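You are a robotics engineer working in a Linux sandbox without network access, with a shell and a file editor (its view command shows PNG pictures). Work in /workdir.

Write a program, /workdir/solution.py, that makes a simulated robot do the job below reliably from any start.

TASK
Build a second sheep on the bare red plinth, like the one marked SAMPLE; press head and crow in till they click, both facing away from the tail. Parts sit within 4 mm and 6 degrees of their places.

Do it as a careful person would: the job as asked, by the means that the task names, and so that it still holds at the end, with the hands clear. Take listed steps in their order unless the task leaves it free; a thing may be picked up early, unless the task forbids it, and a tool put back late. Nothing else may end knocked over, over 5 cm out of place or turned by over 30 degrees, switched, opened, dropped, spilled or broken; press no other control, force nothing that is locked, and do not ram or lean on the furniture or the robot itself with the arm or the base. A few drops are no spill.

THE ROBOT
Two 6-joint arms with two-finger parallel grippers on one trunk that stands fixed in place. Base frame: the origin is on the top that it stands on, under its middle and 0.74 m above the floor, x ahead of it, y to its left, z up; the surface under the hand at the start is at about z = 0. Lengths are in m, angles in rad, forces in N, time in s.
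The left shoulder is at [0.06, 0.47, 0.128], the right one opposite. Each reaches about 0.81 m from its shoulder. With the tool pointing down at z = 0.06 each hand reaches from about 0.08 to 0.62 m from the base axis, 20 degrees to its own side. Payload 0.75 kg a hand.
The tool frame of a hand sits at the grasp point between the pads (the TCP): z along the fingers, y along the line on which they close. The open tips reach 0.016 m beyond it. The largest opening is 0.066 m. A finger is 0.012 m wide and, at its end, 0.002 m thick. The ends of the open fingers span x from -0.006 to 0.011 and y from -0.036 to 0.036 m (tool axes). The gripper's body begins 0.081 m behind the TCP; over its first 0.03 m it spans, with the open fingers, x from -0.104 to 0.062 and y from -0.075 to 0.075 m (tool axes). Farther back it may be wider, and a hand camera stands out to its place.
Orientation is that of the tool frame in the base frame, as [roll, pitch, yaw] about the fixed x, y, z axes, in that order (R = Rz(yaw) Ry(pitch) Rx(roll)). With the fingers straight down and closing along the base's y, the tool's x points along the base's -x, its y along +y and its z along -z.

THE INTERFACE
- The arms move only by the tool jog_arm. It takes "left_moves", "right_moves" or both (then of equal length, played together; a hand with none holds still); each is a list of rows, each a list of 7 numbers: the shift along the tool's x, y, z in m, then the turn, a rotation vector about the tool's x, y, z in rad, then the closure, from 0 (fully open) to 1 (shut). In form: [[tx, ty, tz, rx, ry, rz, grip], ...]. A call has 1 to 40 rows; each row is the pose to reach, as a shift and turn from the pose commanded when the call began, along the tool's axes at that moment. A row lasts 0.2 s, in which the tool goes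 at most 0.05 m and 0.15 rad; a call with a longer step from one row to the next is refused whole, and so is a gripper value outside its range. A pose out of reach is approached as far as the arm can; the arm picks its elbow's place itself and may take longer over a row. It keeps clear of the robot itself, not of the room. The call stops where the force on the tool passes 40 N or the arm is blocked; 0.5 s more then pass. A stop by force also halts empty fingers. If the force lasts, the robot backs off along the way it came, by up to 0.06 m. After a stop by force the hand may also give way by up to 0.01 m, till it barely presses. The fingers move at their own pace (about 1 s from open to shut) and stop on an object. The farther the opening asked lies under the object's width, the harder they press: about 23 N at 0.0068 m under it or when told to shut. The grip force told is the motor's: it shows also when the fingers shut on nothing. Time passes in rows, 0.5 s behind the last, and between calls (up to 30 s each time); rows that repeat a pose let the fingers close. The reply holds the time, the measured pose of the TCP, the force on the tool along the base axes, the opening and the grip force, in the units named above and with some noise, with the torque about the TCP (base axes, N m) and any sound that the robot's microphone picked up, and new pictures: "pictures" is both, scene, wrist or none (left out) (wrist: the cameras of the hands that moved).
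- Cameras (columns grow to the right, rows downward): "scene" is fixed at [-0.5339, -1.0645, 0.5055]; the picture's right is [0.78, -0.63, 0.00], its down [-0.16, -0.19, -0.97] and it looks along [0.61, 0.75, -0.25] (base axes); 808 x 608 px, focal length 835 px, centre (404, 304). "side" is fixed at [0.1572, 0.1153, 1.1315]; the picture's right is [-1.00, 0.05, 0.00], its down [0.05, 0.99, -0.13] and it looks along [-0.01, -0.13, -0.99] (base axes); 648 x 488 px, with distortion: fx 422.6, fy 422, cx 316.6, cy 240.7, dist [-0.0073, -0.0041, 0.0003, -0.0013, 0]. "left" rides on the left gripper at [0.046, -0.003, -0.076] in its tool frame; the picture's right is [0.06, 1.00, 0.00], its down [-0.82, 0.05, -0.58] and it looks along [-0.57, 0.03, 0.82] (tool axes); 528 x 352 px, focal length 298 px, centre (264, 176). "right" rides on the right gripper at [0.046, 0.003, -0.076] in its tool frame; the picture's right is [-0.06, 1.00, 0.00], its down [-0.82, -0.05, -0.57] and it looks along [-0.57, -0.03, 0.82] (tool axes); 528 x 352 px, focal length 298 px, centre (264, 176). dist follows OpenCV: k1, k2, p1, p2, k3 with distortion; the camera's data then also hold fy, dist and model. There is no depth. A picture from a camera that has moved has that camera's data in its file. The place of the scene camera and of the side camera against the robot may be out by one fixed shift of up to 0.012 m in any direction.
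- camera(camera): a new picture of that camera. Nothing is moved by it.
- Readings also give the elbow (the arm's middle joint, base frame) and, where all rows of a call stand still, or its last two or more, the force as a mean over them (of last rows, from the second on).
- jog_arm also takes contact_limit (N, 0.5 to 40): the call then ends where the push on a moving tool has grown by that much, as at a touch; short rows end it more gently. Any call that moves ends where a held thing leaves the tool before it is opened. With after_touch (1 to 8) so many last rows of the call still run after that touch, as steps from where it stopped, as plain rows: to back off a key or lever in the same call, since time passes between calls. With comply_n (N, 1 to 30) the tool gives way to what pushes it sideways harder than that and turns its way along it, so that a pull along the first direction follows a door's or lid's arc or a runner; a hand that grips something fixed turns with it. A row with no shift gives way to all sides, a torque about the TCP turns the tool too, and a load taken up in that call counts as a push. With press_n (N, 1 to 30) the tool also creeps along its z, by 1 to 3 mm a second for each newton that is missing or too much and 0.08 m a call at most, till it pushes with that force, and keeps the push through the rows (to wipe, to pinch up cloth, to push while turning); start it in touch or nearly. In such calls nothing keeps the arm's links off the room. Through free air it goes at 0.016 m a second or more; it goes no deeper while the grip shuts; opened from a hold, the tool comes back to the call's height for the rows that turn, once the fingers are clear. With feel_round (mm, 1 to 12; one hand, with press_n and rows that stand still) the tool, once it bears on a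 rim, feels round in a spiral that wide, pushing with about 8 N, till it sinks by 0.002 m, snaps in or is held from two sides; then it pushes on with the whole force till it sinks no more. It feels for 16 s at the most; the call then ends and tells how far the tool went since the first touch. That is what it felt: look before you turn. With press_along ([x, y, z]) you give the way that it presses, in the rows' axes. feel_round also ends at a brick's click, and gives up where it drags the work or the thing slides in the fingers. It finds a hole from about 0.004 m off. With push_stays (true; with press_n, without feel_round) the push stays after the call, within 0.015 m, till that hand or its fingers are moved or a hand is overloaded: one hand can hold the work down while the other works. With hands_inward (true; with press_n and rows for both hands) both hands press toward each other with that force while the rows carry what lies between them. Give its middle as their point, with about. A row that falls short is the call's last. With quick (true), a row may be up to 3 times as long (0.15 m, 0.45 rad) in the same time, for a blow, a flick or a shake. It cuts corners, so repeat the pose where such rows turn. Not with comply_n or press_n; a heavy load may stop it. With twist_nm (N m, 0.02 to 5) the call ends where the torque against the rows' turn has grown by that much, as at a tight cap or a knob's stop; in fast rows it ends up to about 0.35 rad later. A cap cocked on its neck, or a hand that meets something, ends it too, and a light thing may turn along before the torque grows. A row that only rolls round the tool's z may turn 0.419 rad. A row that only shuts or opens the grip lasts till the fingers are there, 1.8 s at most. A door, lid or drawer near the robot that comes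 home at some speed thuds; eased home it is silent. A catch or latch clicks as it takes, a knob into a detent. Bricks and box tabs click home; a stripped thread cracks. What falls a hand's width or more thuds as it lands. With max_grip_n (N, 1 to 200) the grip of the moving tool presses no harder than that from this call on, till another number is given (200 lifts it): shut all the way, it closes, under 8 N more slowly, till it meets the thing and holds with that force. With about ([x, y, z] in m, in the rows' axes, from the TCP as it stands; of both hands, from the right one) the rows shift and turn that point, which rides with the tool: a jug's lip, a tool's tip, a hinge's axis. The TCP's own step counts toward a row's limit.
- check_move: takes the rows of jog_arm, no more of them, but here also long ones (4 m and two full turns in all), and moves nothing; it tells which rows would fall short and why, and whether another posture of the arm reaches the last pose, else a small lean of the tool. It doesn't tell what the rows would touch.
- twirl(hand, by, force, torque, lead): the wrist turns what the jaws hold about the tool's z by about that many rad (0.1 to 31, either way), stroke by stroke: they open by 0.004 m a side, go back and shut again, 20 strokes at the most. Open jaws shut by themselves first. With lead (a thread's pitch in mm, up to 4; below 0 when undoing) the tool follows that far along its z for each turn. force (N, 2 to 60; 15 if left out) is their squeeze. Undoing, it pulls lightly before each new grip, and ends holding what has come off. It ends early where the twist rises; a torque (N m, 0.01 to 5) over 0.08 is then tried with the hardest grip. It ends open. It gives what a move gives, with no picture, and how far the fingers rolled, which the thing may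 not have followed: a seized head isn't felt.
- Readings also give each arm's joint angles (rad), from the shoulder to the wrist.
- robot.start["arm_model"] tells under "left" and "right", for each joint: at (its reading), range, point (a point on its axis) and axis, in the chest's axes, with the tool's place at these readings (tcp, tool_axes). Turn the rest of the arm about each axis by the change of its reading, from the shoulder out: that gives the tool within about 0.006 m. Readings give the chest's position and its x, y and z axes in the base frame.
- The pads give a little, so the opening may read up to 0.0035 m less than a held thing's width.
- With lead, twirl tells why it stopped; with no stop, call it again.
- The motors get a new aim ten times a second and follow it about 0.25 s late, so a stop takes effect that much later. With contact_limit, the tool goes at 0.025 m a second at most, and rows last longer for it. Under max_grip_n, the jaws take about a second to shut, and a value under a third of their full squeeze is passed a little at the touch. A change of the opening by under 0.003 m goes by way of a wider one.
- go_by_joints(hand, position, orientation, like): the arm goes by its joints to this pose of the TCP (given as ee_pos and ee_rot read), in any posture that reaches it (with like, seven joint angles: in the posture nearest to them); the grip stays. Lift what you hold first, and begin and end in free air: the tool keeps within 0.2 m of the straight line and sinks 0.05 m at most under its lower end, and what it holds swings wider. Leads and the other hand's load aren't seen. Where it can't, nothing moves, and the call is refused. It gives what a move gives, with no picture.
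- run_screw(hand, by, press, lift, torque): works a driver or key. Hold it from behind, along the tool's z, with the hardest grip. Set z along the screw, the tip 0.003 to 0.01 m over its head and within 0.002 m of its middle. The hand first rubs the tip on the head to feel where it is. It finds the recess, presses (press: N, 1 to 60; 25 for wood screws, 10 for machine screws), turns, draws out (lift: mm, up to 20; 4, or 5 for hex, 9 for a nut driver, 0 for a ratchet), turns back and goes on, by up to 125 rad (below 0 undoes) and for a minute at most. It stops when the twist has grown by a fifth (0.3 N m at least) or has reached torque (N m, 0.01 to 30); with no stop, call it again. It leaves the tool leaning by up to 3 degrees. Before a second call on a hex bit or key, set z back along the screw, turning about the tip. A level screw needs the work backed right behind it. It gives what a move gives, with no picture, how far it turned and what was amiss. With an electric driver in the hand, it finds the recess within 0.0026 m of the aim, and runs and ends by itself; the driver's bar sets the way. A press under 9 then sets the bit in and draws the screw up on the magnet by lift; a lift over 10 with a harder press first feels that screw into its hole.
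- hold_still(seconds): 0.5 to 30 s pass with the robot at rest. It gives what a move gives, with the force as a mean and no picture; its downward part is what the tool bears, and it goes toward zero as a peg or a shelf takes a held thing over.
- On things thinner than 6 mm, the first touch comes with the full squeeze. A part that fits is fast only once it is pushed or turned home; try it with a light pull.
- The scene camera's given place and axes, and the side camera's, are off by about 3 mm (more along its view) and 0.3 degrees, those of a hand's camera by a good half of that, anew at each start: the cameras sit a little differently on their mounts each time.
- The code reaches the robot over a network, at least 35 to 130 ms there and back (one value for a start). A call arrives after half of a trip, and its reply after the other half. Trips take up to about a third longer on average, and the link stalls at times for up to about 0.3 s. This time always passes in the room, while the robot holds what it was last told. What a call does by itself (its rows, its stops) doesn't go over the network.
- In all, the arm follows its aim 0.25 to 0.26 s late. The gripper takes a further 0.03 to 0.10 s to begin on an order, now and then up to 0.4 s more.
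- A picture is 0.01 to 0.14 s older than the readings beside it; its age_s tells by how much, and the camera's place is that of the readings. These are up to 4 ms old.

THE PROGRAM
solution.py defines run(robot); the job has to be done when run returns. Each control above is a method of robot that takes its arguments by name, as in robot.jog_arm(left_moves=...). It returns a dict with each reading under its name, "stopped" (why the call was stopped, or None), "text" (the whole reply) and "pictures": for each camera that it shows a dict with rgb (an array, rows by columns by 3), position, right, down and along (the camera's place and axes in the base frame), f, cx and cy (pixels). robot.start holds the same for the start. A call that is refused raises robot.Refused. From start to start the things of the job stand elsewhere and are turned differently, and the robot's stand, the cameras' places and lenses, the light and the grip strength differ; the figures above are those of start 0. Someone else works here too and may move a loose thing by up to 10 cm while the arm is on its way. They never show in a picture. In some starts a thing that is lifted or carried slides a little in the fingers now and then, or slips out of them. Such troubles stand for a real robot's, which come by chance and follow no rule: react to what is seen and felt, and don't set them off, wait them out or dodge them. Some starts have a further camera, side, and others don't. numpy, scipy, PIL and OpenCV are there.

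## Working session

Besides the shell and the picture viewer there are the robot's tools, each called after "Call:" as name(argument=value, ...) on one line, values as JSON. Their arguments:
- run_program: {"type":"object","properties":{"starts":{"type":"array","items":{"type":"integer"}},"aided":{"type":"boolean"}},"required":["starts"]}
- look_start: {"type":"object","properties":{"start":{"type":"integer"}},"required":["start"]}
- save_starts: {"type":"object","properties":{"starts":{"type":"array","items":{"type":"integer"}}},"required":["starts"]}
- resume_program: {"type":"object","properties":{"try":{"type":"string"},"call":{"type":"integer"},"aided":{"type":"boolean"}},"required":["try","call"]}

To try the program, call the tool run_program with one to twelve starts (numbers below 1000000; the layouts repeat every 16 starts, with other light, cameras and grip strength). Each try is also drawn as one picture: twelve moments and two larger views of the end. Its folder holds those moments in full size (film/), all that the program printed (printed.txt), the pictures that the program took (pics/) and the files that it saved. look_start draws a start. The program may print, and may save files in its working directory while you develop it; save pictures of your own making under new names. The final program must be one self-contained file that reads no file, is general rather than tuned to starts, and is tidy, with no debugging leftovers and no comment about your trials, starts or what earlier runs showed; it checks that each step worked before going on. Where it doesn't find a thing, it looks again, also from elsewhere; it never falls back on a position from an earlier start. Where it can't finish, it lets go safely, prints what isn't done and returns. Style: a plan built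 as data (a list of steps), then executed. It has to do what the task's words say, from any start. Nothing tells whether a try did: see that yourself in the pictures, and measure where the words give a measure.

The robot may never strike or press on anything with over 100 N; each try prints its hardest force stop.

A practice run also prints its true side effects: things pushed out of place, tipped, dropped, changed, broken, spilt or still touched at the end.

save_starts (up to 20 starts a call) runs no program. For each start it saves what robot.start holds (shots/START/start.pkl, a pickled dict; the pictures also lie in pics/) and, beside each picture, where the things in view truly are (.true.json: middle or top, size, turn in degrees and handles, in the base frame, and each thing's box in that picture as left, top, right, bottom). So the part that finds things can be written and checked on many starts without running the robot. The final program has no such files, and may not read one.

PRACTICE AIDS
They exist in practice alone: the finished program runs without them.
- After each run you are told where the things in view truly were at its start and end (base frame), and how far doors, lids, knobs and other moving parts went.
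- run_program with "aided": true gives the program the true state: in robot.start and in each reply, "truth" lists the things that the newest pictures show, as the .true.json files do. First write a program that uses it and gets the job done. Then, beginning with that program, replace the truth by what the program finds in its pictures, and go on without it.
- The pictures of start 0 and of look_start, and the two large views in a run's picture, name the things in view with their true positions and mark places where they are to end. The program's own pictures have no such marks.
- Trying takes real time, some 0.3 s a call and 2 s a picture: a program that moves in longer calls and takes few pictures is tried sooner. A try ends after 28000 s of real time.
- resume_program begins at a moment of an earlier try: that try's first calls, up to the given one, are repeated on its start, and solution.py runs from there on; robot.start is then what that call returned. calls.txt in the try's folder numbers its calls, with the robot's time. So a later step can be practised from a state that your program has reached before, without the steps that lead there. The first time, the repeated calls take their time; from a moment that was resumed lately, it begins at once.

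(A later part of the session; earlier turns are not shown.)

```bash
cd /workdir; for s in 53 61 49; do echo == $s; grep -n -A22 -e "--- .* turn the head" runs/019_start$s/trace.txt | head -30; done
```

```text
== 53
107:c244 --- 10 turn the head away from the tail (call 244)
108-c244 grip head 0.1s left cost 0.68 w25.5/40 at [14.  0. 28.] slope 0 tilt 1
109-c248 body s=0.74/30 m=0.00 [-0.   0.1 -0.3] [-0.3  1.8 -0.9]
110-c252 head s=0.91/189 m=0.88 [ 0.4 -0.   0.2] [-0.8 -0.1  0.7]
111-c253 grasped head gap 24.2
112-c260 head* s=0.91/161 m=0.90 [ 0.1 -0.2  0.1] [0.3 0.1 0.2]
113-c262 body s=0.14/6 m=0.14 [ 0.  -0.   0.4] [0.8 2.1 0. ]
114-c262 PRINT turn the head away from the tail: the plinth is not where it was
115-c262 --- 11 recover (call 262)
116-c269 search sample -
117-c303 PRINT put the head in place: the plinth can't be found
118-c303 --- 12 recover (call 303)
119-c306 search sample s=0.59/57 m=0.71 at [530.  25.  97.] tilt 0
120-c314 search sample s=0.63/60 m=0.79 at [530.  23.  97.] tilt 0
121-c330 heard: thud, thud, thud
122-c342 PRINT put the head in place: the plinth can't be found
123-c342 --- 13 recover (call 342)
124-c361 search block -
125-c361 search plinth s=0.62/71 m=0.40 at [276.  90.  20.] tilt 0
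126-c361 --- 14 put the head in place (call 361)
127-c364 plinth s=0.43/42 m=0.07 [ 0.   0.  -0.2] [-2.4  2.3  0.1]
128-c364 PRINT put the head in place: the plinth is not where it was
129-c364 --- 15 recover (call 364)
== 61
134:c336 --- 15 turn the head away from the tail (call 336)
135-c336 grip head 0.1s left cost 1.03 w25.5/40 at [14.  0. 28.] slope 10 tilt 10
136-c339 body s=0.84/75 m=0.71 [ 0.1 -0.1 -0.1] [1. 0. 0.]
137-c345 head s=0.93/173 m=0.91 [ 1.1 -0.   0.3] [ 0.1 -0.5  0.8]
138-c347 grasped head gap 24.2
139-c352 head* s=0.93/155 m=0.91 [ 0.6 -0.2 -0. ] [-0.2  0.3  0.1]
140-c354 body s=0.29/13 m=0.36 [ 0.1 -0.1  2.5] [ 6.4  6.8 -0.2]
141-c354 PRINT turn the head away from the tail: the plinth is not where it was
142-c354 --- 16 recover (call 354)
143-c369 search rack -
144-c380 search rack -
145-c391 PRINT put the head in place: the plinth can't be found
146-c391 --- 17 recover (call 391)
147-c400 search sample -
148-c420 heard: thud
149-c428 PRINT put the head in place: the plinth can't be found
150-c428 --- 18 recover (call 428)
151-c433 search block s=0.57/50 m=0.68 at [ 303. -120.   12.] tilt 0
152-c435 search block -
153-c437 search sample s=0.62/58 m=0.74 at [559.   3.  97.] tilt 0
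154-c465 PRINT put the head in place: the plinth can't be found
155-c465 --- 19 recover (call 465)
156-c474 search rack -
== 49
138:c327 --- 13 turn the head away from the tail (call 327)
139-c327 grip head 0.1s left cost 0.69 w25.5/40 at [14.  0. 28.] slope 0 tilt 0
140-c330 body s=0.90/108 m=0.45 [ 0.  -0.   0.4] [ 1.1 -1.  -1.1]
141-c335 head s=0.81/126 m=0.90 [-0.2 -0.1 -0.5] [-0.2 -0.3  0.4]
142-c336 grasped head gap 24.4
143-c343 head* s=0.64/65 m=0.89 [-0.3  0.2 -0.5] [-0.3 -0.1 -0.3]
144-c343 head* s=0.65/65 m=0.89 [-0.3  0.2 -0.5] [-0.3 -0.2 -0.3]
145-c345 body s=0.32/28 m=0.00 [-0.   0.  -5.4] [-3.1 -5.1 -0.3]
146-c345 PRINT turn the head away from the tail: the plinth is not where it was
147-c345 --- 14 recover (call 345)
148-c362 search sample -
149-c368 search block -
150-c373 search rack -
151-c379 search rack -
152-c385 PRINT put the head in place: the plinth can't be found
153-c385 --- 15 recover (call 385)
154-c408 search plinth s=0.66/73 m=0.40 at [186.  53.  20.] tilt 0
155-c408 --- 16 put the head in place (call 408)
156-c411 plinth s=0.22/27 m=0.00 [-0.1 -0.1  0.8] [ 1.8 -1.1  0.9]
157-c411 PRINT put the head in place: the plinth is not where it was
158-c411 --- 17 recover (call 411)
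159-c420 search rack -
160-c434 search block -
```

```bash
cd /workdir; for s in 38 39 63 48 51 54 57 50 55; do echo == $s; grep -e "--- .* \(head\|crow\)" -e PRINT -e VERDICT -e heard runs/019_start$s/trace.txt | cut -c1-220 | uniq | head -30; done
```

```text
== 38
c22 --- 2 lay the head ready (call 22)
c26 --- 3 lay the crow ready (call 26)
c193 PRINT put the body in place: the body is not where it was
c241 --- 11 put the head in place (call 241)
c280 --- 12 press the head home (call 280)
c303 heard: snap
c305 --- 13 put the crow in place (call 305)
c344 --- 14 turn the crow away from the tail (call 344)
c387 --- 15 press the crow home (call 387)
c398 heard: snap
c402 PRINT The second sheep is built.
c404 VERDICT l[-30 -13 60] l[-30 12 60] l[ 31 -13 60] l[31 12 60] b[ 6 -1 115]y-180t0 h[-44 -1 162]y2t0 c[ 30 0 162]y0t0
== 39
c24 --- 2 lay the head ready (call 24)
c28 --- 3 lay the crow ready (call 28)
c82 --- 4 lay the crow ready (call 82)
c276 --- 10 put the head in place (call 276)
c314 --- 11 press the head home (call 314)
c338 heard: snap
c340 --- 12 put the crow in place (call 340)
c379 --- 13 turn the crow away from the tail (call 379)
c412 --- 14 press the crow home (call 412)
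c424 heard: snap
c428 PRINT The second sheep is built.
c430 VERDICT l[-31 12 60] l[31 12 60] l[-31 -12 60] l[ 31 -12 60] b[ 5 0 115]y0t0 h[-45 0 162]y0t0 c[ 30 0 162]y1t0
== 63
c24 --- 2 lay the head ready (call 24)
c28 --- 3 lay the crow ready (call 28)
c214 --- 9 put the head in place (call 214)
c253 heard: thud
c256 PRINT put the head in place: the head is not where it was
c257 --- 11 put the head in place (call 257)
c312 --- 12 press the head home (call 312)
c331 heard: snap
c333 --- 13 put the crow in place (call 333)
c372 --- 14 turn the crow away from the tail (call 372)
c409 --- 15 press the crow home (call 409)
c419 heard: snap
c423 PRINT The second sheep is built.
c425 VERDICT l[31 12 60] l[ 32 -13 60] l[-30 13 60] l[-31 -12 60] b[ 5 0 115]y-180t0 h[-45 1 162]y-3t1 c[ 31 0 162]y-1t0
== 48
c22 --- 2 lay the head ready (call 22)
c32 --- 3 lay the crow ready (call 32)
c223 --- 9 put the head in place (call 223)
c259 --- 10 press the head home (call 259)
c275 heard: snap
c277 --- 11 put the crow in place (call 277)
c312 --- 12 turn the crow away from the tail (call 312)
c345 --- 13 press the crow home (call 345)
c352 heard: snap
c356 PRINT The second sheep is built.
c358 VERDICT l[-32 -13 60] l[-31 12 60] l[ 31 -12 60] l[31 13 60] b[ 5 0 115]y0t0 h[-45 0 162]y0t0 c[ 30 1 162]y0t0
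== 51
c22 --- 2 lay the head ready (call 22)
c26 --- 3 lay the crow ready (call 26)
c54 --- 4 lay the crow ready (call 54)
c244 --- 10 put the head in place (call 244)
c283 --- 11 press the head home (call 283)
c298 heard: snap
c300 --- 12 put the crow in place (call 300)
c339 --- 13 turn the crow away from the tail (call 339)
c370 --- 14 press the crow home (call 370)
c379 heard: snap
c383 PRINT The second sheep is built.
c385 VERDICT l[-31 -13 60] l[-31 12 60] l[ 30 -13 60] l[31 13 60] b[ 5 -1 115]y-180t0 h[-45 -1 162]y0t0 c[ 30 -1 162]y2t0
== 54
c22 --- 2 lay the head ready (call 22)
c26 --- 3 lay the crow ready (call 26)
c227 --- 9 put the head in place (call 227)
c268 --- 10 press the head home (call 268)
c285 heard: snap
c287 --- 11 put the crow in place (call 287)
c326 --- 12 turn the crow away from the tail (call 326)
c360 --- 13 press the crow home (call 360)
c371 heard: snap
c375 PRINT The second sheep is built.
c377 VERDICT l[ 31 -13 60] l[-30 -13 60] l[31 12 60] l[-30 12 60] b[ 6 -1 115]y-180t0 h[-44 -1 162]y1t0 c[ 30 0 162]y0t0
== 57
c24 --- 2 lay the head ready (call 24)
c55 --- 3 lay the crow ready (call 55)
c245 --- 9 put the head in place (call 245)
c281 --- 10 press the head home (call 281)
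c293 heard: snap
c295 --- 11 put the crow in place (call 295)
c332 --- 12 turn the crow away from the tail (call 332)
c366 --- 13 press the crow home (call 366)
c375 heard: snap
c379 PRINT The second sheep is built.
c381 VERDICT l[-31 -12 60] l[-31 13 60] l[ 31 -12 60] l[31 13 60] b[ 5 0 115]y-180t0 h[-44 1 162]y-2t1 c[ 30 0 162]y0t0
== 50
c40 --- 2 lay the head ready (call 40)
c54 PRINT lay the head ready: no room for the fingers at the head
c55 --- 4 lay the head ready (call 55)
c88 --- 5 lay the head ready (call 88)
c92 --- 6 lay the crow ready (call 92)
c128 --- 7 lay the crow ready (call 128)
c321 --- 13 put the head in place (call 321)
c360 --- 14 press the head home (call 360)
c378 heard: snap
c380 --- 15 put the crow in place (call 380)
c420 --- 16 turn the crow away from the tail (call 420)
c448 PRINT turn the crow away from the tail: the crow did not enter its hole
c449 --- 18 put the crow in place (call 449)
c468 --- 19 turn the crow away from the tail (call 468)
c499 --- 20 turn the crow away from the tail (call 499)
c526 PRINT turn the crow away from the tail: the crow did not enter its hole
c527 --- 22 put the crow in place (call 527)
c543 PRINT put the crow in place: the crow did not enter its hole
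c544 --- 24 put the crow in place (call 544)
c564 --- 25 turn the crow away from the tail (call 564)
c574 heard: snap
c578 PRINT turn the crow away from the tail: the crow clicked before it was turned
c579 --- 27 turn the crow away from the tail (call 579)
c579 PRINT turn the crow away from the tail: the crow is fast
c580 --- 29 turn the crow away from the tail (call 580)
c580 PRINT turn the crow away from the tail: the crow is fast
c581 --- 31 turn the crow away from the tail (call 581)
c581 PRINT turn the crow away from the tail: the crow is fast
c582 --- 33 turn the crow away from the tail (call 582)
c582 PRINT turn the crow away from the tail: the crow is fast
== 55
c24 --- 2 lay the head ready (call 24)
c28 --- 3 lay the crow ready (call 28)
c61 --- 4 lay the crow ready (call 61)
c224 PRINT put the body in place: the body is not where it was
c271 --- 12 put the head in place (call 271)
c312 --- 13 turn the head away from the tail (call 312)
c312 PRINT turn the head away from the tail: no grip on the head
c313 --- 15 turn the head away from the tail (call 313)
c313 PRINT turn the head away from the tail: no grip on the head
c314 --- 17 turn the head away from the tail (call 314)
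c314 PRINT turn the head away from the tail: no grip on the head
c315 --- 19 turn the head away from the tail (call 315)
c315 PRINT turn the head away from the tail: no grip on the head
c316 --- 21 turn the head away from the tail (call 316)
c316 PRINT turn the head away from the tail: no grip on the head
c317 --- 23 turn the head away from the tail (call 317)
c317 PRINT turn the head away from the tail: no grip on the head
c318 --- 25 turn the head away from the tail (call 318)
c318 PRINT turn the head away from the tail: no grip on the head
c319 --- 27 turn the head away from the tail (call 319)
c319 PRINT turn the head away from the tail: no grip on the head
c320 --- 29 turn the head away from the tail (call 320)
c320 PRINT turn the head away from the tail: no grip on the head
c321 --- 31 turn the head away from the tail (call 321)
c321 PRINT turn the head away from the tail: no grip on the head
c324 PRINT Not done: turn the head away from the tail; press the head home; put the crow in place; turn the crow away from the tail; press the crow home
c326 VERDICT l[ 31 -12 60] l[-31 -12 60] l[31 12 60] l[-30 12 60] b[ 5 0 115]y0t0 h[-43 -6 168]y30t1 c[ 5 249 8]y116t87
```

```bash
cd /workdir; ls runs/018_start32; grep -n -A42 "def face" runs/018_start32/*.py src_v3/i_builder.py | cut -d- -f3- | head -100; sed -n '/--- 15 put the crow/,/--- 27/p' runs/019_start50/trace.txt
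```

```text
calls.txt
checks.pkl
film
film.png
log.pkl
pics
printed.txt
solution.py
trace.txt
runs/018_start32/solution.py:1805:    def face(self, thing):
        """Turn head or crow in its socket to face away from the tail, or a part of the way."""
        world, yaw, options = self.world, heading(thing.misfit), []
        spaces = {arm: (Space(world, arm), Space(world, arm, [thing])) for arm in self.arms}
        lift = shift(z=TURNING_HEIGHT * MM - thing.misfit[2, 3])
        for grip, arm, share in itertools.product(turning_grips(thing.name), self.arms, (1, 0.5, 0.25)):
            arc = [thing.pose @ grip.T]
            arc += [lift @ thing.pose @ pose(rz(-yaw * share * t)) @ grip.T for t in np.linspace(0, 1, 7)]
            joints = np.array([arm.joints(T) for T in arc])
            if np.abs(np.diff(joints, axis=0)).max() < 1:
                cost = grip.cost + arm.reluctance + 4 * (1 - share) + max(effort(arm, q) for q in joints)
                options.append((cost, arm, grip, arc, yaw * (1 - share)))
        for cost, arm, grip, arc, goal in sorted(options, key=lambda option: option[0]):
            passed = [(T, grip.opening) for T in arc + [arc[-1] @ shift(z=-STANDOFF)]]
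            if cost + crowding(spaces[arm][0], way_in(arc[0], grip)) + crowding(spaces[arm][1], passed) < np.inf:
                break
        else:
            raise Setback(f"no way to turn the {thing.name}")
        self.grasp(arm, thing, grip)
        self.check_load(arm, self.snap(arm), 3)
        seat, yaw, height = thing.host.pose @ thing.seat, heading(thing.misfit), TURNING_HEIGHT
        for a in np.linspace(yaw, goal, int(abs(yaw - goal) / 0.4) + 2):
            arm.slide(self.over(arm, seat @ pose(rz(a)), height), 0.004)
            height += 0.5 * (TURNING_HEIGHT - thing.misfit[2, 3] / MM)
        self.lower(arm, self.over(arm, seat @ pose(rz(goal)), 0), JOINTS[thing.name].let_go)
        self.release(arm, thing.host)
        self.examine(arm, thing)

    def press(self, thing):
        """Press a part home with the fingertips; where it is far off, the hand leans back toward its shoulder."""
        world, joint, options = self.world, JOINTS[thing.name], []
        for arm, a, lean in itertools.product(self.arms, range(0, 360, 90), (0, 10, 20, 30)):
            if thing is not world.crow or a % 180:
                across = thing.pose[:3, :3].T @ unit(np.cross(thing.middle - SHOULDERS[arm.hand], UP))
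                tips = pinch(joint.top, turn(across * lean * DEG) @ rz(a * DEG)) @ shift(z=PAD[2] - FINGERTIP)
                T = shift(z=0.005) @ thing.pose @ tips
                cost = arm.reluctance + lean / 10 + max(effort(arm, arm.joints(shift(z=z) @ T)) for z in (0, 0.03))
                options.append((cost + crowding(Space(world, arm), [(T, 4), (shift(z=0.03) @ T, WIDE)]), arm, tips))
        cost, arm, tips = min(options, key=lambda option: option[0])
        if cost == np.inf:
            raise Setback(f"no way to press the {thing.name}")
        self.travel(arm, arm.joints(shift(z=0.035) @ thing.pose @ tips))
        self.examine(arm, thing)

runs/018_start32/solution.py:1902:def faces_ahead(thing):
    return thing.home or abs(heading(thing.misfit)) < 2.5 * DEG


# -------------------------------------------------------------------- plan

@dataclass(frozen=True)
class Step:
    """A step is worked on till it is done; one that isn't needed is passed over after its attempts."""
    text: str
    act: object
    done: object
    attempts: int = 10
    needed: bool = True


def plan_for(builder):
    world = builder.world

    def steps_for(part, name):
        yield Step(f"put {name} in place", lambda: builder.fit(part), lambda: part.on is part.host)
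        if part.name in SOCKETS:
            yield Step(f"turn {name} away from the tail", lambda: builder.face(part), lambda: faces_ahead(part))
        yield Step(f"press {name} home", lambda: builder.press(part), lambda: part.home)

    def ready_step(part):
        return Step(f"lay the {part.name} ready", lambda: builder.lay_ready(part), lambda: part in builder.ready, 4, False)

    names = ["leg 1", "leg 2", "leg 3", "leg 4", "the body", "the head", "the crow"]
    return [Step("lift the arms", builder.lift_arms, lambda: builder.lifted),
            Step("find the things", builder.survey, lambda: all(t.T is not None or t.rests for t in world.loose)),
            ready_step(world.head),
            ready_step(world.crow),
            *[step for part, name in zip(world.parts, names) for step in steps_for(part, name)],
            Step("clear the hands", builder.clear_hands, lambda: builder.clear)]


def execute(builder, plan):
    """Work on the first step that isn't done, till all are done or a needed one has used up its attempts."""
    tried, upset = Counter(), False
    while step := next((s for s in plan if not s.done() and (s.needed or tried[s] < s.attempts)), None):
        tried[step] += 1
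        if tried[step] > step.attempts:

src_v3/i_builder.py:359:    def face(self, thing):
        """Turn head or crow in its socket to face away from the tail, or a part of the way."""
        world, yaw, options = self.world, heading(thing.misfit), []
        spaces = {arm: (Space(world, arm), Space(world, arm, [thing])) for arm in self.arms}
        for grip, arm, share in itertools.product(turning_grips(thing.name), self.arms, (1, 0.5)):
            arc = [thing.pose @ pose(rz(-yaw * share * t)) @ grip.T for t in np.linspace(0, 1, 7)]
            joints = np.array([arm.joints(T) for T in arc])
            if np.abs(np.diff(joints, axis=0)).max() < 1:
                cost = grip.cost + arm.reluctance + 4 * (1 - share) + max(effort(arm, q) for q in joints)
                options.append((cost, arm, grip, arc, yaw * (1 - share)))
        for cost, arm, grip, arc, goal in sorted(options, key=lambda option: option[0]):
            passed = [(T, grip.opening) for T in arc + [arc[-1] @ shift(z=-STANDOFF)]]
c380 --- 15 put the crow in place (call 380)
c384 search rack -
c384 search crow s=0.81/196 m=0.85 at [168.  21.  10.] tilt 87
c384 grip crow 2.3s left cost 1.22 w16/30 at [-0. -1.  2.] slope 75 tilt 12
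c387 crow s=0.82/322 m=0.85 [-0.1  0.1  0.1] [-0.3  0.3 -0.7]
c392 crow s=0.58/151 m=0.60 [-1.4  6.1 -5.4] [-2.7  0.9  0.1]
c397 grasped crow gap 14.6
c399 crow* s=0.83/191 m=0.80 [ 1.4 -0.4 -7.8] [ 0.1 -0.3  1.1]
c401 plinth s=0.85/52 m=0.61 [ 0.  -0.   0.3] [-0.9 -2.2  0.7]
c401 crow* s=0.76/158 m=0.74 [0.2 0.3 0. ] [ 0.  -0.1  0.2]
c403 body s=0.79/111 m=0.77 [ 0.1 -0.1 -0.3] [-0.  -0.3  1. ]
c403 crow* s=0.76/162 m=0.78 [ 0.  -0.1 -0.1] [0. 0. 0.]
c412 lower goal 8 got 8.1 F[ 2. -0.  4.]
c415 lower goal 4.5 got 7.8 F[-1.  0.  8.]
c420 body s=0.85/209 m=0.00 [-0.   0.   0.8] [-0.1 -0.4 -0.1]
c420 crow s=0.85/129 m=0.86 [-0.2 -0.2 -3.9] [ 0.2  0.1 -0.3]
c420 sits crow [0.2 0.1 1.2][-0.2 -0.2 -4.1] home=False
c420 --- 16 turn the crow away from the tail (call 420)
c420 grip crow 0.1s left cost 1.23 w18/34 at [-1.  0. 27.] slope 10 tilt 10
c424 body s=0.94/220 m=0.00 [0.  0.1 0. ] [-0.6 -1.2 -0.6]
c429 crow s=0.81/99 m=0.80 [0.4 1.  0. ] [ 0.3 -0.2 -0.9]
c430 grasped crow gap 16.2
c434 crow* s=0.79/69 m=0.79 [ 0.1  2.4 -0.2] [-0.4  0.1  0.2]
c436 body s=0.91/106 m=0.00 [-0.1  0.  -0.3] [ 0.2 -0.5 -0.7]
c436 crow* s=0.79/64 m=0.81 [ 0.1  0.8 -0. ] [-0.3 -0.   0.2]
c448 lower goal 8 got 13.7 F[ 10. -11.  11.]
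c448 PRINT turn the crow away from the tail: the crow did not enter its hole
c448 --- 17 recover (call 448)
c449 --- 18 put the crow in place (call 449)
c451 plinth s=0.94/134 m=0.00 [-0.1 -0.  -0.6] [ 0.6 -0.7  0.2]
c451 crow* s=0.79/70 m=0.78 [ 0.  -0.2 -0. ] [ 0.2  0.  -0.3]
c453 body s=0.91/102 m=0.00 [-0.1 -0.  -0.1] [ 0.5 -0.2  0. ]
c453 crow* s=0.84/72 m=0.83 [0.1 0.3 0. ] [-0.2  0.   0.3]
c461 lower goal 8 got 8.4 F[ 13. -14.   5.]
c463 lower goal 4.5 got 4.4 F[ 14. -13.   5.]
c468 body s=0.93/222 m=0.00 [ 0.1  0.  -0. ] [-0.   0.1 -0.2]
c468 crow s=0.77/79 m=0.77 [-0.2  0.9  0.8] [ 0.3 -0.1 -0.4]
c468 sits crow [ 0.2 -0.2  1.1][ -0.1   0.9 -14.2] home=False
c468 --- 19 turn the crow away from the tail (call 468)
c468 grip crow 0.1s left cost 0.84 w18/34 at [-1.  0. 27.] slope 10 tilt 11
c471 body s=0.95/228 m=0.00 [-0. -0.  0.] [0.1 0.2 0. ]
c475 crow s=0.79/104 m=0.79 [0.1 0.6 0. ] [-0.1 -0.  -0.1]
c476 grasped crow gap 16.2
c480 crow* s=0.82/78 m=0.84 [ 0.6  2.9 -0.1] [-1.3  0.3 -0.1]
c482 body s=0.91/105 m=0.00 [-0.   0.   0.7] [-0.1 -0.4 -0.1]
c482 crow* s=0.81/66 m=0.82 [0.1 0.  0.1] [-0.   0.1 -0. ]
c492 lower goal 8 got 7.2 F[ 11. -13.   5.]
c494 lower goal 4.5 got 2.7 F[ 12. -14.   6.]
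c499 body s=0.93/229 m=0.00 [ 0.  0. -1.] [0.4 0.2 0.4]
c499 crow s=0.76/78 m=0.76 [-0.   1.1  1.3] [ 0.4 -0.1 -0.5]
c499 sits crow [ 0.4 -0.2  1. ][  0.1   1.1 -14. ] home=False
c499 --- 20 turn the crow away from the tail (call 499)
c499 grip crow 0.1s left cost 0.83 w18/34 at [-1.  0. 27.] slope 10 tilt 11
c502 body s=0.94/224 m=0.00 [-0.   0.   0.1] [-0.3 -0.1 -0. ]
c507 crow s=0.79/105 m=0.79 [-0.9  0.  -0.3] [-0.2 -0.   0.6]
c508 grasped crow gap 16.2
c512 crow* s=0.84/75 m=0.85 [-0.4  2.7 -0. ] [-1.  -0.1 -0.1]
c514 body s=0.88/136 m=0.00 [-0.1 -0.   0.8] [-0.1  0.   0. ]
c514 crow* s=0.78/73 m=0.77 [ 0.1  1.  -0. ] [-0.3  0.  -0.1]
c526 lower goal 8 got 13.5 F[  9. -11.  12.]
c526 PRINT turn the crow away from the tail: the crow did not enter its hole
c526 --- 21 recover (call 526)
c527 --- 22 put the crow in place (call 527)
c529 plinth s=0.95/135 m=0.00 [-0.   0.  -0.5] [ 0.6 -0.2 -0.1]
c529 crow* s=0.83/76 m=0.81 [-0.1 -0.7 -0.2] [ 0.4 -0.  -0.7]
c531 body s=0.90/104 m=0.00 [ 0. -0. -0.] [ 0.4  0.2 -0. ]
c531 crow* s=0.82/70 m=0.81 [0.  0.3 0.1] [-0.2  0.   0.3]
c543 lower goal 8 got 13.4 F[  9. -11.  12.]
c543 PRINT put the crow in place: the crow did not enter its hole
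c543 --- 23 recover (call 543)
c544 --- 24 put the crow in place (call 544)
c546 plinth s=0.95/134 m=0.00 [-0.  -0.  -0.3] [0.3 0.3 0. ]
c546 crow* s=0.80/75 m=0.77 [ 0.  -0.4 -0.1] [ 0.2 -0.  -0.3]
c548 body s=0.93/106 m=0.00 [-0.  -0.  -0.2] [0.3 0.5 0.4]
c548 crow* s=0.82/70 m=0.81 [ 0.  -0.4  0.1] [0.1 0.  0.4]
c557 lower goal 8 got 8.5 F[ 12. -15.   5.]
c559 lower goal 4.5 got 4.1 F[ 12. -14.   4.]
c564 body s=0.94/228 m=0.00 [ 0.1  0.  -0.5] [ 0.3 -0.4 -0.4]
c564 crow s=0.80/82 m=0.80 [0.  1.  2.2] [ 0.2  0.  -0.7]
c564 sits crow [ 0.2 -0.   0.8][  0.1   1.  -13. ] home=False
c564 --- 25 turn the crow away from the tail (call 564)
c564 grip crow 0.1s left cost 0.83 w18/34 at [-1.  0. 27.] slope 10 tilt 11
c567 body s=0.94/225 m=0.00 [-0. -0.  0.] [-0.4  0.1 -0.1]
c572 crow s=0.79/102 m=0.79 [-0.4  0.8 -0.2] [0.2 0.  0. ]
c573 grasped crow gap 16.2
c574 heard: snap
c578 PRINT turn the crow away from the tail: the crow clicked before it was turned
c578 --- 26 recover (call 578)
c579 --- 27 turn the crow away from the tail (call 579)
```

```bash
cd /workdir/ex; export OMP_NUM_THREADS=1; cat hq.py; python hq.py 019_start50 430 468 | cut -c1-200; timeout 500 python rp.py 019_start50 420 468 | tail -3
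```

```text
# hq.py RUN lo hi [hand]: commanded and measured tool poses per call
from lib import *
L=load(sys.argv[1]); h=sys.argv[4] if len(sys.argv)>4 else 'left'
for i,c,q,d in history(L,h):
    if int(sys.argv[2])<=i<=int(sys.argv[3]):
        print(i,len(d['kw'].get(h+'_moves',[])),'cmd',(skeleton(h,c)[2][:3,3]/MM).round(1),'at',(np.array(d[h+'_ee_pos'])/MM).round(1),'q-c',np.degrees(q-c).round(2),'F',np.round(d[h+'_contact_force']),'gap',round(d[h+'_finger_gap']/MM,1),d['stopped'] or '', d.get('sound') or '')
430 1 cmd [391.4  83.2 186. ] at [390.2  85.8 180.2] q-c [ 0.14  0.04  0.98 -0.15 -0.12  0.18] F [-9. 12.  1.] gap 16.2  
431 1 cmd [389.3  85.7 209.7] at [390.7  85.3 183.6] q-c [ 0.16  2.38  0.9  -0.18 -0.33  0.24] F [  9. -12.   2.] gap 16.2  
432 1 cmd [389.1  86.  212.3] at [389.8  86.6 184.6] q-c [ 0.17  2.48  1.01 -0.17 -0.04  0.25] F [ 5. -7. -2.] gap 16.2  
433 6 cmd [390.6  84.1 231.8] at [389.6  87.  223.5] q-c [ 0.18 -0.43  2.25 -0.15 -1.   -0.19] F [-11.  12.  -7.] gap 16.2  
435 2 cmd [393.1  84.3 220.5] at [391.9  86.5 213.2] q-c [-0.03 -0.23  1.75  0.21 -0.68 -0.12] F [-11.  13.  -7.] gap 16.2  
437 2 cmd [393.   84.6 215.3] at [392.1  86.6 210.3] q-c [ 0.03 -0.18  1.23  0.1  -0.41 -0.21] F [-3.  4.  0.] gap 16.2  
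438 2 cmd [390.9  87.  229.7] at [392.9  86.  205.6] q-c [ 0.21  2.43  0.46 -0.28  0.15  0.03] F [ 14. -16.   5.] gap 16.2  
439 8 cmd [388.3  84.2 222.2] at [392.   85.5 198.1] q-c [ 0.42  2.32  0.64 -0.01  0.02  0.48] F [ 9. -9.  1.] gap 16.2  
440 1 cmd [388.3  84.2 220.2] at [391.5  84.9 196.3] q-c [ 0.33  2.35  0.54 -0.01  0.08  0.42] F [ 13. -15.   6.] gap 16.2  
441 1 cmd [388.4  84.1 218.2] at [391.6  84.9 194.9] q-c [0.32 2.27 0.57 0.03 0.01 0.46] F [ 13. -13.   5.] gap 16.2  
442 1 cmd [388.5  84.  216.2] at [391.4  84.5 194.2] q-c [ 0.3   2.24  0.38 -0.02  0.12  0.46] F [ 13. -15.   6.] gap 16.2  
443 1 cmd [388.5  83.9 214.2] at [391.3  84.5 194.1] q-c [ 0.3   1.97  0.48 -0.04 -0.04  0.5 ] F [ 12. -14.   7.] gap 16.2  
444 1 cmd [388.6  83.8 212.2] at [390.6  84.1 194.1] q-c [ 0.28  1.72  0.52 -0.23 -0.11  0.24] F [ 12. -14.   7.] gap 16.2  
445 1 cmd [388.7  83.8 210.2] at [390.6  84.1 194. ] q-c [ 0.29  1.46  0.6  -0.26 -0.25  0.29] F [ 11. -13.   8.] gap 16.2  
446 1 cmd [388.7  83.7 208.2] at [390.4  84.3 194. ] q-c [ 0.29  1.28  0.52 -0.27 -0.16  0.33] F [ 11. -12.  10.] gap 16.2  
447 1 cmd [388.8  83.6 206.2] at [390.2  84.6 193.9] q-c [ 0.29  1.1   0.45 -0.23 -0.03  0.36] F [ 10. -12.  10.] gap 16.2  
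448 1 cmd [388.9  83.5 204.2] at [390.6  84.2 193.9] q-c [ 0.28  1.09  0.1  -0.21  0.12  0.39] F [ 10. -11.  11.] gap 16.2  
449 7 cmd [388.2  80.9 227.6] at [389.2  84.7 219.9] q-c [ 0.41 -0.16  1.7  -0.1  -0.64  0.16] F [-11.  13.  -7.] gap 16.2  
450 2 cmd [394.4  86.6 272.7] at [393.5  86.9 265.4] q-c [ 0.1  -0.88  3.1  -0.41 -1.48 -0.08] F [-12.  14. -10.] gap 16.2  
452 2 cmd [391.4  87.  241.2] at [394.3  85.3 217.1] q-c [ 0.2   2.57  0.23 -0.21  0.23  0.31] F [ 13. -14.   5.] gap 16.2  
454 1 cmd [391.   87.  237.5] at [393.1  86.1 212.8] q-c [ 0.15  1.94  1.4  -0.1  -0.62  0.17] F [ 12. -15.   7.] gap 16.2  
455 1 cmd [391.3  86.6 229.9] at [393.1  86.2 205.7] q-c [ 0.16  1.87  1.43 -0.09 -0.64  0.22] F [ 12. -16.   7.] gap 16.2  
456 8 cmd [388.4  83.6 222.4] at [392.6  84.9 197.6] q-c [ 0.44  2.34  0.75  0.05 -0.12  0.03] F [ 12. -14.   6.] gap 16.2  
457 1 cmd [388.5  83.5 220.4] at [392.8  84.6 196.3] q-c [0.43 2.45 0.42 0.05 0.09 0.06] F [ 13. -13.   5.] gap 16.2  
458 1 cmd [388.5  83.4 218.4] at [392.7  84.5 194. ] q-c [ 0.45  2.38  0.61 -0.04 -0.1   0.11] F [ 12. -14.   6.] gap 16.2  
459 1 cmd [388.6  83.3 216.4] at [392.4  84.6 193.1] q-c [0.42 2.29 0.54 0.   0.01 0.11] F [ 14. -12.   5.] gap 16.2  
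460 1 cmd [388.7  83.2 214.4] at [392.2  84.1 191.4] q-c [ 0.38  2.25  0.55 -0.04 -0.08  0.11] F [ 12. -13.   5.] gap 16.2  
461 1 cmd [388.7  83.2 212.4] at [392.2  84.3 188.7] q-c [ 0.39  2.34  0.53 -0.03  0.01  0.14] F [ 13. -14.   5.] gap 16.2  
462 1 cmd [388.8  83.1 210.4] at [392.1  84.1 186.4] q-c [ 0.37  2.36  0.56 -0.03 -0.03  0.15] F [ 13. -14.   5.] gap 16.2  
463 1 cmd [388.9  83.  208.4] at [392.2  84.1 184.7] q-c [ 0.38  2.31  0.59 -0.04 -0.1   0.19] F [ 14. -13.   5.] gap 16.2  
464 1 cmd [392.   84.4 201.3] at [392.6  84.4 184.3] q-c [ 0.14  1.46  0.74 -0.22 -0.29  0.11] F [  8. -11.   5.] gap 16.2  
465 1 cmd [392.   84.4 201.3] at [392.7  84.5 184. ] q-c [ 0.16  1.46  0.81 -0.22 -0.35  0.12] F [ 8. -9.  4.] gap 34.3  
466 6 cmd [386.5  82.6 233.1] at [387.2  86.  225.3] q-c [ 0.46 -0.44  2.23 -0.38 -1.08 -0.07] F [-11.  13.  -8.] gap 34.3  
467 1 cmd [386.5  82.6 233.1] at [386.8  85.4 225.6] q-c [ 0.38  0.07  1.3  -0.36 -0.26  0.05] F [-10.  12.  -8.] gap 65.9  
c468 body s=0.93/222 m=0.00 [ 0.1  0.  -0. ] [-0.   0.1 -0.2]
c468 crow s=0.77/79 m=0.77 [-0.2  0.9  0.8] [ 0.3 -0.1 -0.4]
c468 sits crow [ 0.2 -0.2  1.1][ -0.1   0.9 -14.2] home=False
```

View /workdir/v/a.png

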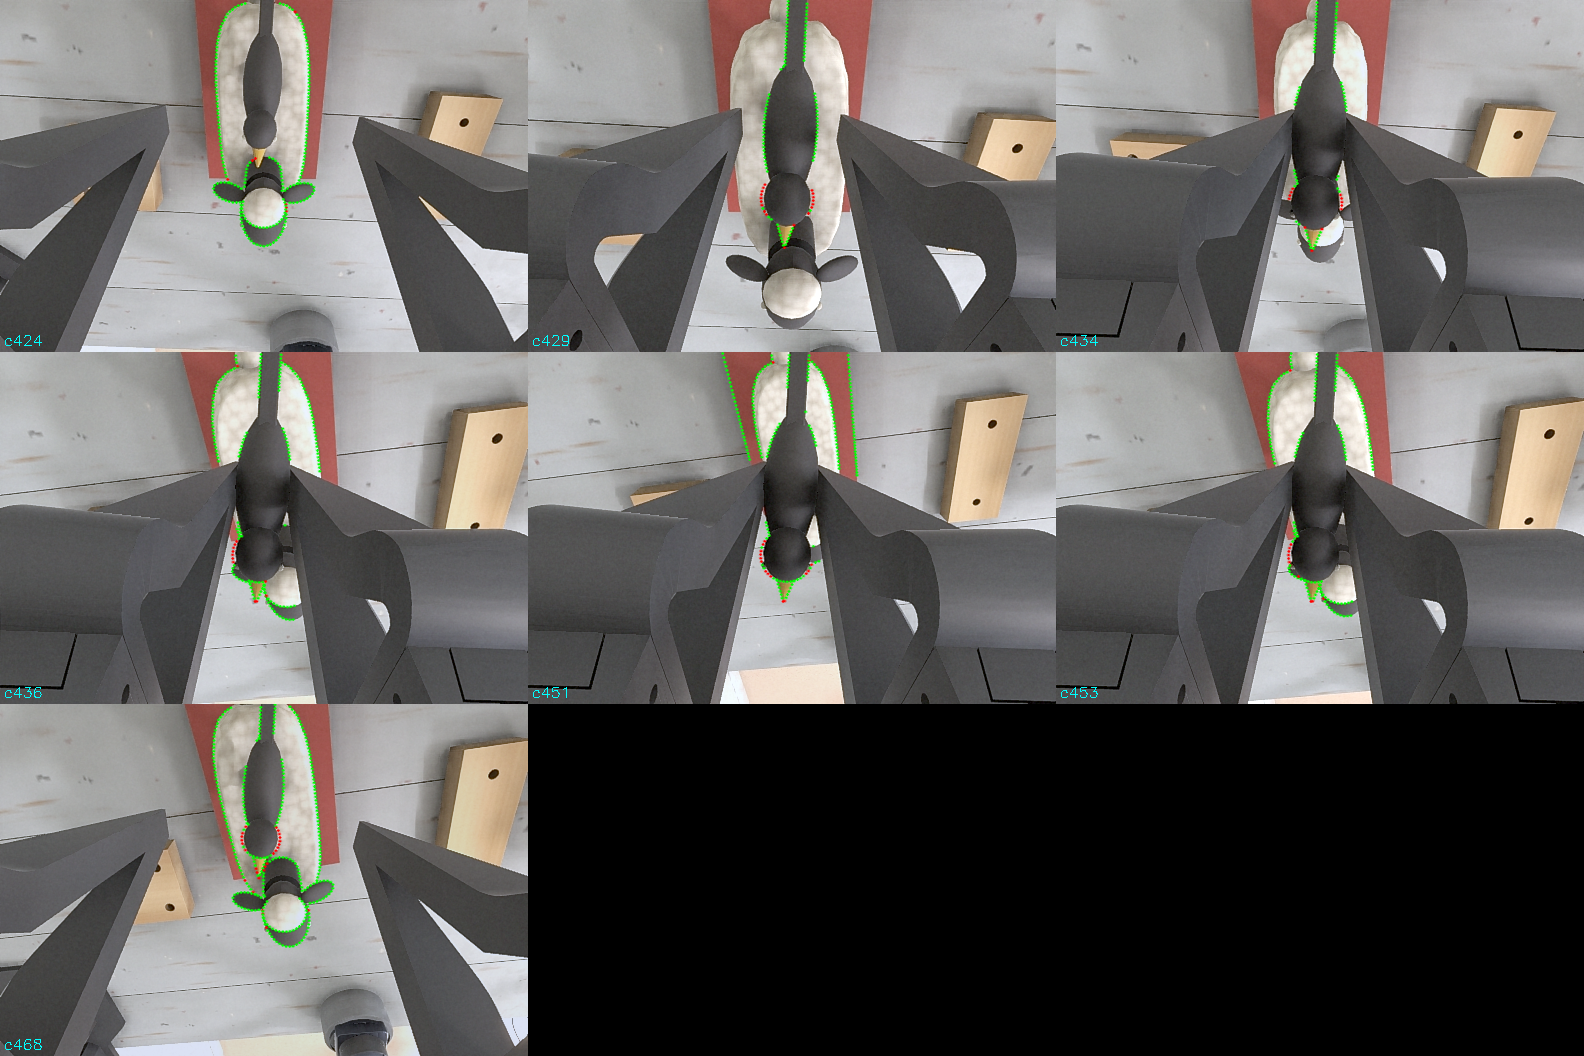

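```bash
cd /workdir/ex; export OMP_NUM_THREADS=1; python hq.py 019_start50 567 578 | cut -c1-200; cd ..; grep -n "TURNING_HEIGHT =" runs/018_start32/solution.py; for r in runs/018_* runs/019_*; do echo -n "$r: "; grep -e "sits \(head\|crow\)" -e "grip \(head\|crow\)" $r/trace.txt | sed -E 's/^c[0-9]+ //; s/grip (head|crow) [0-9.]+s (l|r)[a-z]+ cost ([0-9.]+) .* slope ([0-9]+) tilt.*/\n   \1 \2 \3 s\4/; s/sits (head|crow) \[ *[-0-9.]+ +[-0-9.]+ +([-0-9.]+) *\]\[ *[-0-9.]+ +[-0-9.]+ +([-0-9.]+) *\].*/ (z\2 y\3)/' | tr -d '\n' | sed -E 's/ +/ /g; s/(head|crow) [lr] [0-9.]+ s[0-9]+ (head|crow)/\2/g; s/(head|crow) [lr] [0-9.]+ s[0-9]+ (head|crow)/\2/g;s/(head|crow) [lr] [0-9.]+ s[0-9]+ (head|crow)/\2/g' | cut -c1-260; echo; done
```

```text
568 1 cmd [377.2  88.3 250.1] at [380.7  86.9 226.6] q-c [ 0.39  2.05  1.04 -0.43 -0.58  0.2 ] F [ 3. -4. -2.] gap 34.0  
569 6 cmd [389.5  84.4 192.6] at [388.8  84.7 189.3] q-c [ 0.15  0.12  0.4  -0.49 -0.15  0.42] F [ 0. -1.  4.] gap 34.0  
570 8 cmd [391.   84.1 184.8] at [390.3  83.7 181.6] q-c [ 0.08  0.26  0.14 -0.44 -0.03  0.29] F [ 1. -2.  5.] gap 34.0  
571 8 cmd [390.8  85.  185. ] at [389.7  84.2 181. ] q-c [-0.09  0.13  0.53 -0.14 -0.46  0.03] F [ 1. -2.  5.] gap 34.0  
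573 1 cmd [390.8  85.  185. ] at [389.6  85.8 179.1] q-c [ 0.02  0.28  0.6  -0.16 -0.13  0.16] F [-6.  6. -0.] gap 16.2  
574 1 cmd [388.8  87.4 207.7] at [389.9  85.6 178.4] q-c [ 0.03  2.93  0.61 -0.16 -0.21  0.17] F [ 5. -7. -2.] gap 16.2  
575 2 cmd [389.9  85.6 194.6] at [390.2  85.3 178.5] q-c [ 0.01  1.54  0.44 -0.01 -0.09  0.03] F [ 4. -7.  2.] gap 16.2  
576 1 cmd [389.9  85.6 194.6] at [390.4  85.2 178.5] q-c [ 0.05  1.53  0.47 -0.1  -0.19  0.09] F [ 6. -8.  4.] gap 34.3  
577 6 cmd [376.5  87.2 247.7] at [379.6  86.1 219.9] q-c [ 0.24  2.15  1.68 -0.08 -0.94 -0.2 ] F [ 0. -0. -5.] gap 34.3  
578 1 cmd [376.5  87.2 247.7] at [379.6  85.8 221.6] q-c [ 0.23  2.11  1.43 -0.12 -0.82  0.04] F [-0.  1. -6.] gap 65.9  
1467:TURNING_HEIGHT = 7      # mm over the seat, so that the peg can't click while it turns
runs/018_start32:  head l 1.33 s70 (z5.8 y0.7) (z5.4 y0.5) crow l 1.88 s75 (z1.1 y-59.6) (z1.6 y-0.8) (z1.3 y-0.7)

runs/018_start33: grip head 1.0s NONE head l 1.92 s100grip head 0.9s NONE head l 1.92 s100grip head 1.4s NONE head l 1.61 s70 (z6.1 y75.1) (z4.6 y0.9) (z4.4 y1.) crow r 1.88 s75 (z1.3 y-16.1) (z0.9 y0.8) (z1. y1.)

runs/018_start35:  head l 1.47 s70 (z5.8 y-0.) (z5.6 y0.1) crow l 1.51 s70 (z0.6 y-16.7) (z0.5 y-1.) (z1. y-0.8)

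runs/018_start36:  head r 2.49 s80grip crow 2.1s NONE head r 2.53 s85 (z6.1 y74.3) (z6.8 y1.5) (z6.2 y2.4) crow l 1.50 s70 (z1. y45.) (z0.3 y1.3) (z1. y1.4)

runs/018_start38:  head r 2.23 s75grip crow 7.3s NONE head r 2.44 s70 (z5.5 y1.1) (z5. y1.1) crow r 2.03 s75 (z1.1 y-38.3)

runs/018_start39:  head l 1.63 s70 (z5.5 y89.6) (z4.8 y1.4) (z4.6 y1.) crow l 1.79 s70 (z1. y161.1) (z1.7 y78.1) (z0.8 y-0.4) (z0.9 y-0.1)

runs/018_start40:  head l 1.29 s70grip crow 2.5s NONE head l 1.19 s70 (z6.6 y-0.3) (z6.2 y0.6) crow l 1.62 s70 (z1.5 y-6.9) (z1.2 y-0.3) (z1.8 y-0.5)

runs/018_start41:  head l 1.24 s70 (z5.8 y-0.5) (z6.2 y-0.5) crow l 1.84 s75 (z1.5 y-16.1) (z1.3 y-0.1) (z2. y0.7)

runs/018_start42: grip head 0.1s NONE head l 1.69 s70grip crow 2.7s NONE head l 1.39 s70 (z6.1 y0.5) (z5.2 y0.6) crow l 1.70 s70 (z0.5 y-121.5) (z0.5 y-1.) (z0.7 y-1.1)

runs/018_start43:  head l 1.12 s70 (z6.6 y-1.1) (z6.5 y-0.5)grip crow 3.9s NONE crow l 2.46 s75 (z1.3 y-2.5) (z0.6 y2.4) (z1. y2.7) (z0.9 y-0.7) (z1.2 y-0.4)

runs/018_start44: grip head 13.0s NONE head l 1.52 s70 (z5.9 y-75.6) (z5.5 y-0.9) (z5.8 y-0.9) crow l 1.96 s70 (z1.3 y-47.8) (z1.3 y0.2) (z1.3 y1.1)

runs/018_start46:  head l 1.99 s75 (z6.2 y45.) (z5.7 y0.1) (z5.1 y1.1)grip crow 4.3s NONE crow l 2.86 s70 (z0.9 y-14.9) (z-0.2 y-1.1) (z0.7 y-0.9)

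runs/019_start38:  head r 1.37 s70 (z5.9 y1.6) (z6.9 y1.1) crow r 2.09 s75 (z1.1 y-20.8) crow l 2.70 s17 (z1.3 y-0.2) (z1.2 y-0.3)

runs/019_start39:  head l 1.17 s70 (z5.8 y-0.1) (z6.2 y-0.3) crow l 1.05 s70 (z1.4 y-5.6) crow l 0.95 s10 (z2. y0.9) (z1.6 y0.7)

runs/019_start48:  head l 1.30 s70 (z6.4 y-0.5) (z5.6 y0.1) crow l 1.69 s75 (z1.4 y-56.3) crow l 0.67 s0 (z0.9 y-0.1) (z1.3 y-0.1)

runs/019_start49: grip head 0.7s NONE head l 2.26 s100grip head 0.9s NONE head l 1.57 s70 (z5.7 y75.3) head l 0.69 s0

runs/019_start50: grip head 1.4s NONEgrip head 3.6s NONE head l 3.36 s50grip head 2.1s NONEgrip head 4.6s NONE head l 1.65 s70grip crow 2.3s NONE head l 0.95 s70 (z6.3 y-1.2) (z5.3 y-1.2) crow l 1.22 s75 (z1.2 y-4.1) crow l 1.23 s10 (z1.1 y-14.2) crow l 0.84 s10 (z1. y-14.) cro

runs/019_start51:  head l 1.36 s70 (z6.4 y-0.5) (z5.6 y0.3) crow l 1.51 s70 (z1.4 y-26.2) crow l 1.01 s10 (z1.5 y1.8) (z0.9 y2.1)

runs/019_start53:  head r 1.84 s70 (z5.8 y43.7) head l 0.68 s0

runs/019_start54:  head r 1.36 s70 (z6.4 y0.5) (z6.2 y0.5) crow r 2.09 s75 (z1.2 y-21.1) crow l 2.70 s17 (z1.5 y-0.7) (z1.7 y-0.5)

runs/019_start55:  head l 1.05 s70 (z6.2 y29.5)grip head 0.2s NONEgrip head 0.2s NONEgrip head 0.2s NONEgrip head 0.2s NONEgrip head 0.1s NONEgrip head 0.2s NONEgrip head 0.1s NONEgrip head 0.2s NONEgrip head 0.2s NONEgrip head 0.1s NONE

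runs/019_start57:  head l 1.25 s70 (z5.7 y-1.8) (z6.1 y-1.8) crow l 1.83 s75 (z1.5 y-10.1) crow l 0.70 s0 (z1.7 y-0.2) (z1.2 y0.5)

runs/019_start61:  head l 1.03 s10

runs/019_start63:  head r 2.99 s75 (z6.3 y-1.) (z5.7 y-1.5) crow r 1.59 s75 (z1.5 y10.2) crow l 0.64 s0 (z2.4 y-0.9) (z1.9 y-1.1)
```

```bash
cd /workdir/ex; export OMP_NUM_THREADS=1; grep -n -A12 -e "--- .* turn the crow" ../runs/018_start38/trace.txt | head -24; c=$(grep -m1 -e "--- .* turn the crow" ../runs/018_start38/trace.txt | sed -E 's/^c([0-9]+).*/\1/'); python hq.py 018_start38 $((c+6)) $((c+22)) | cut -c1-200;  python hq.py 018_start38 $((c+6)) $((c+22)) right| cut -c1-200; sed -n '/--- 9 put the head/,/--- 11/p' ../runs/019_start63/trace.txt
```

```text
159:c405 --- 16 turn the crow away from the tail (call 405)
160-c409 body s=0.94/174 m=0.00 [ 0.1  0.2 -0.1] [1.9 1.3 0.3]
161-c415 crow s=0.74/120 m=0.77 [ 0.1 -0.2 -2.7] [-0.1 -0.9 -0.2]
162-c419 grasped crow gap 16.3
163-c420 crow* s=0.77/72 m=0.77 [-0.1  0.5  0.1] [-0.4 -0.4  0.6]
164-c422 heard: snap
165-c426 lower goal 4.5 got 11.7 F[ 10. -12.  13.]
166-c431 body s=0.10/20 m=0.00 [ 0.  -0.   0.5] [-5.3 -7.3 -1.3]
167-c431 PRINT turn the crow away from the tail: the plinth is not where it was
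168-c431 --- 17 recover (call 431)
169-c436 search plinth s=0.72/127 m=0.40 at [397.  40.  20.] tilt 0
170-c436 --- 18 press the crow home (call 436)
171-c438 body s=0.20/39 m=0.00 [0.  0.  4.1] [ 1.  -1.2  1. ]
411 5 cmd [386.4  35.3 199.9] at [391.1  35.1 191.3] q-c [ 0.42  1.77 -1.49 -0.12  0.99  0.1 ] F [ 1. -2.  5.] gap 34.0  
412 8 cmd [386.9  33.4 192.2] at [391.7  33.9 184. ] q-c [ 0.56  1.52 -1.12 -0.36  0.74 -0.  ] F [ 2. -3.  5.] gap 34.0  
413 8 cmd [386.2  33.3 194.1] at [391.3  32.6 183.5] q-c [ 0.48  1.9  -1.32 -0.3   0.7  -0.12] F [-4.  7. -2.] gap 34.0  
414 8 cmd [385.7  34.3 195.3] at [390.   34.5 183.2] q-c [ 0.55  1.7  -0.7  -0.52  0.47 -0.1 ] F [1. 0. 3.] gap 34.0  
416 8 cmd [385.9  33.1 195.2] at [390.3  33.4 185.7] q-c [ 0.54  1.42 -0.67 -0.45  0.34  0.11] F [ 2. -2.  5.] gap 34.0  
417 8 cmd [385.4  33.8 195. ] at [390.2  33.4 186.2] q-c [ 0.6   1.52 -0.94 -0.65  0.39  0.05] F [ 2. -1.  5.] gap 34.0  
418 8 cmd [385.1  34.3 194.6] at [389.4  33.6 184.3] q-c [ 0.48  1.6  -0.82 -0.49  0.33 -0.08] F [ 1. -2.  5.] gap 34.0  
419 1 cmd [385.1  34.3 194.6] at [389.3  33.6 182.3] q-c [ 0.49  1.8  -0.82 -0.53  0.4   0.09] F [-10.  12.   0.] gap 16.3  
421 2 cmd [383.9  35.7 207.1] at [389.7  33.1 182.4] q-c [ 0.52  3.44 -1.37 -0.61  0.75 -0.02] F [ 8. -9.  5.] gap 16.3  
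422 5 cmd [382.7  36.2 209.3] at [387.7  34.2 181.7] q-c [ 0.5   3.29 -0.62 -0.6   0.35  2.06] F [ 12. -14.   6.] gap 16.8  
423 7 cmd [384.   32.9 212.4] at [390.7  33.6 196.8] q-c [ 0.78  1.85 -0.36 -0.45 -0.01  0.84] F [-7. 14. -8.] gap 16.5  
424 2 cmd [382.4  35.  199.5] at [391.1  34.1 195.1] q-c [ 0.69  1.5  -1.64 -0.01  0.19  0.63] F [  9. -10.  16.] gap 16.5  
425 2 cmd [381.6  36.2 207.5] at [388.9  34.1 191.9] q-c [ 0.49  2.61 -1.56  0.01  0.52  0.53] F [  8. -10.   8.] gap 16.5  
426 1 cmd [381.7  36.1 205.5] at [388.8  34.1 191.6] q-c [ 0.5   2.34 -1.38 -0.04  0.3   0.64] F [ 10. -12.  13.] gap 16.5  
427 1 cmd [388.4  34.7 209.7] at [390.7  33.7 192.3] q-c [ 0.24  1.8   0.03 -0.3   0.    0.25] F [-11.  14.  -8.] gap 16.5  
c214 --- 9 put the head in place (call 214)
c218 search head s=0.79/150 m=0.78 at [152. 188.  13.] tilt 67
c218 grip head 2.6s left cost 1.69 w22/36 at [-1. -1.  9.] slope 70 tilt 12
c221 head s=0.79/235 m=0.78 [-0.  -0.  -0.1] [ 0.5 -0.3 -0.3]
c226 head s=0.87/161 m=0.86 [-0.  -0.1  0. ] [ 0.   0.1 -0.2]
c229 grasped head gap 20.2
c231 head* s=0.15/21 m=0.12 [-3.8  3.7 -9.4] [-0.6 -0.7 -1.1]
c231 head* s=0.22/29 m=0.17 [ -9.1   7.1 -12.9] [ 1.4  1.2 -3.4]
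c233 plinth s=0.89/65 m=0.63 [-0.  -0.   0.1] [-0.6 -2.2  1. ]
c233 head* s=0.17/30 m=0.22 [ 0.9  0.  14. ] [ 0.3 -0.8 -3.2]
c233 head* s=0.26/30 m=0.19 [-3.8  8.3 -3.6] [-3.6 -5.9  8.3]
c235 body s=0.87/47 m=0.76 [-0.  -0.  -0.1] [-0.4 -0.1  0.4]
c235 head* s=0.13/17 m=0.07 [-3.4  4.8 -2. ] [ 0.  -0.9  1.2]
c235 head* s=0.21/27 m=0.15 [-12.2   9.4  -2.3] [ 1.1  1.2 -3. ]
c250 lower goal 8 got 6.7 F[-1. -1.  8.]
c251 lower goal 5.5 got 6.6 F[ 2. -2. 10.]
c253 heard: thud
c256 body s=0.82/121 m=0.68 [-0.  -0.  -1.1] [0.  0.7 0. ]
c256 head s=0.11/13 m=0.08 [0.  0.8 0.4] [ 0.3 -0.1  0.6]
c256 PRINT put the head in place: the head is not where it was
c256 --- 10 recover (call 256)
c257 --- 11 put the head in place (call 257)
```

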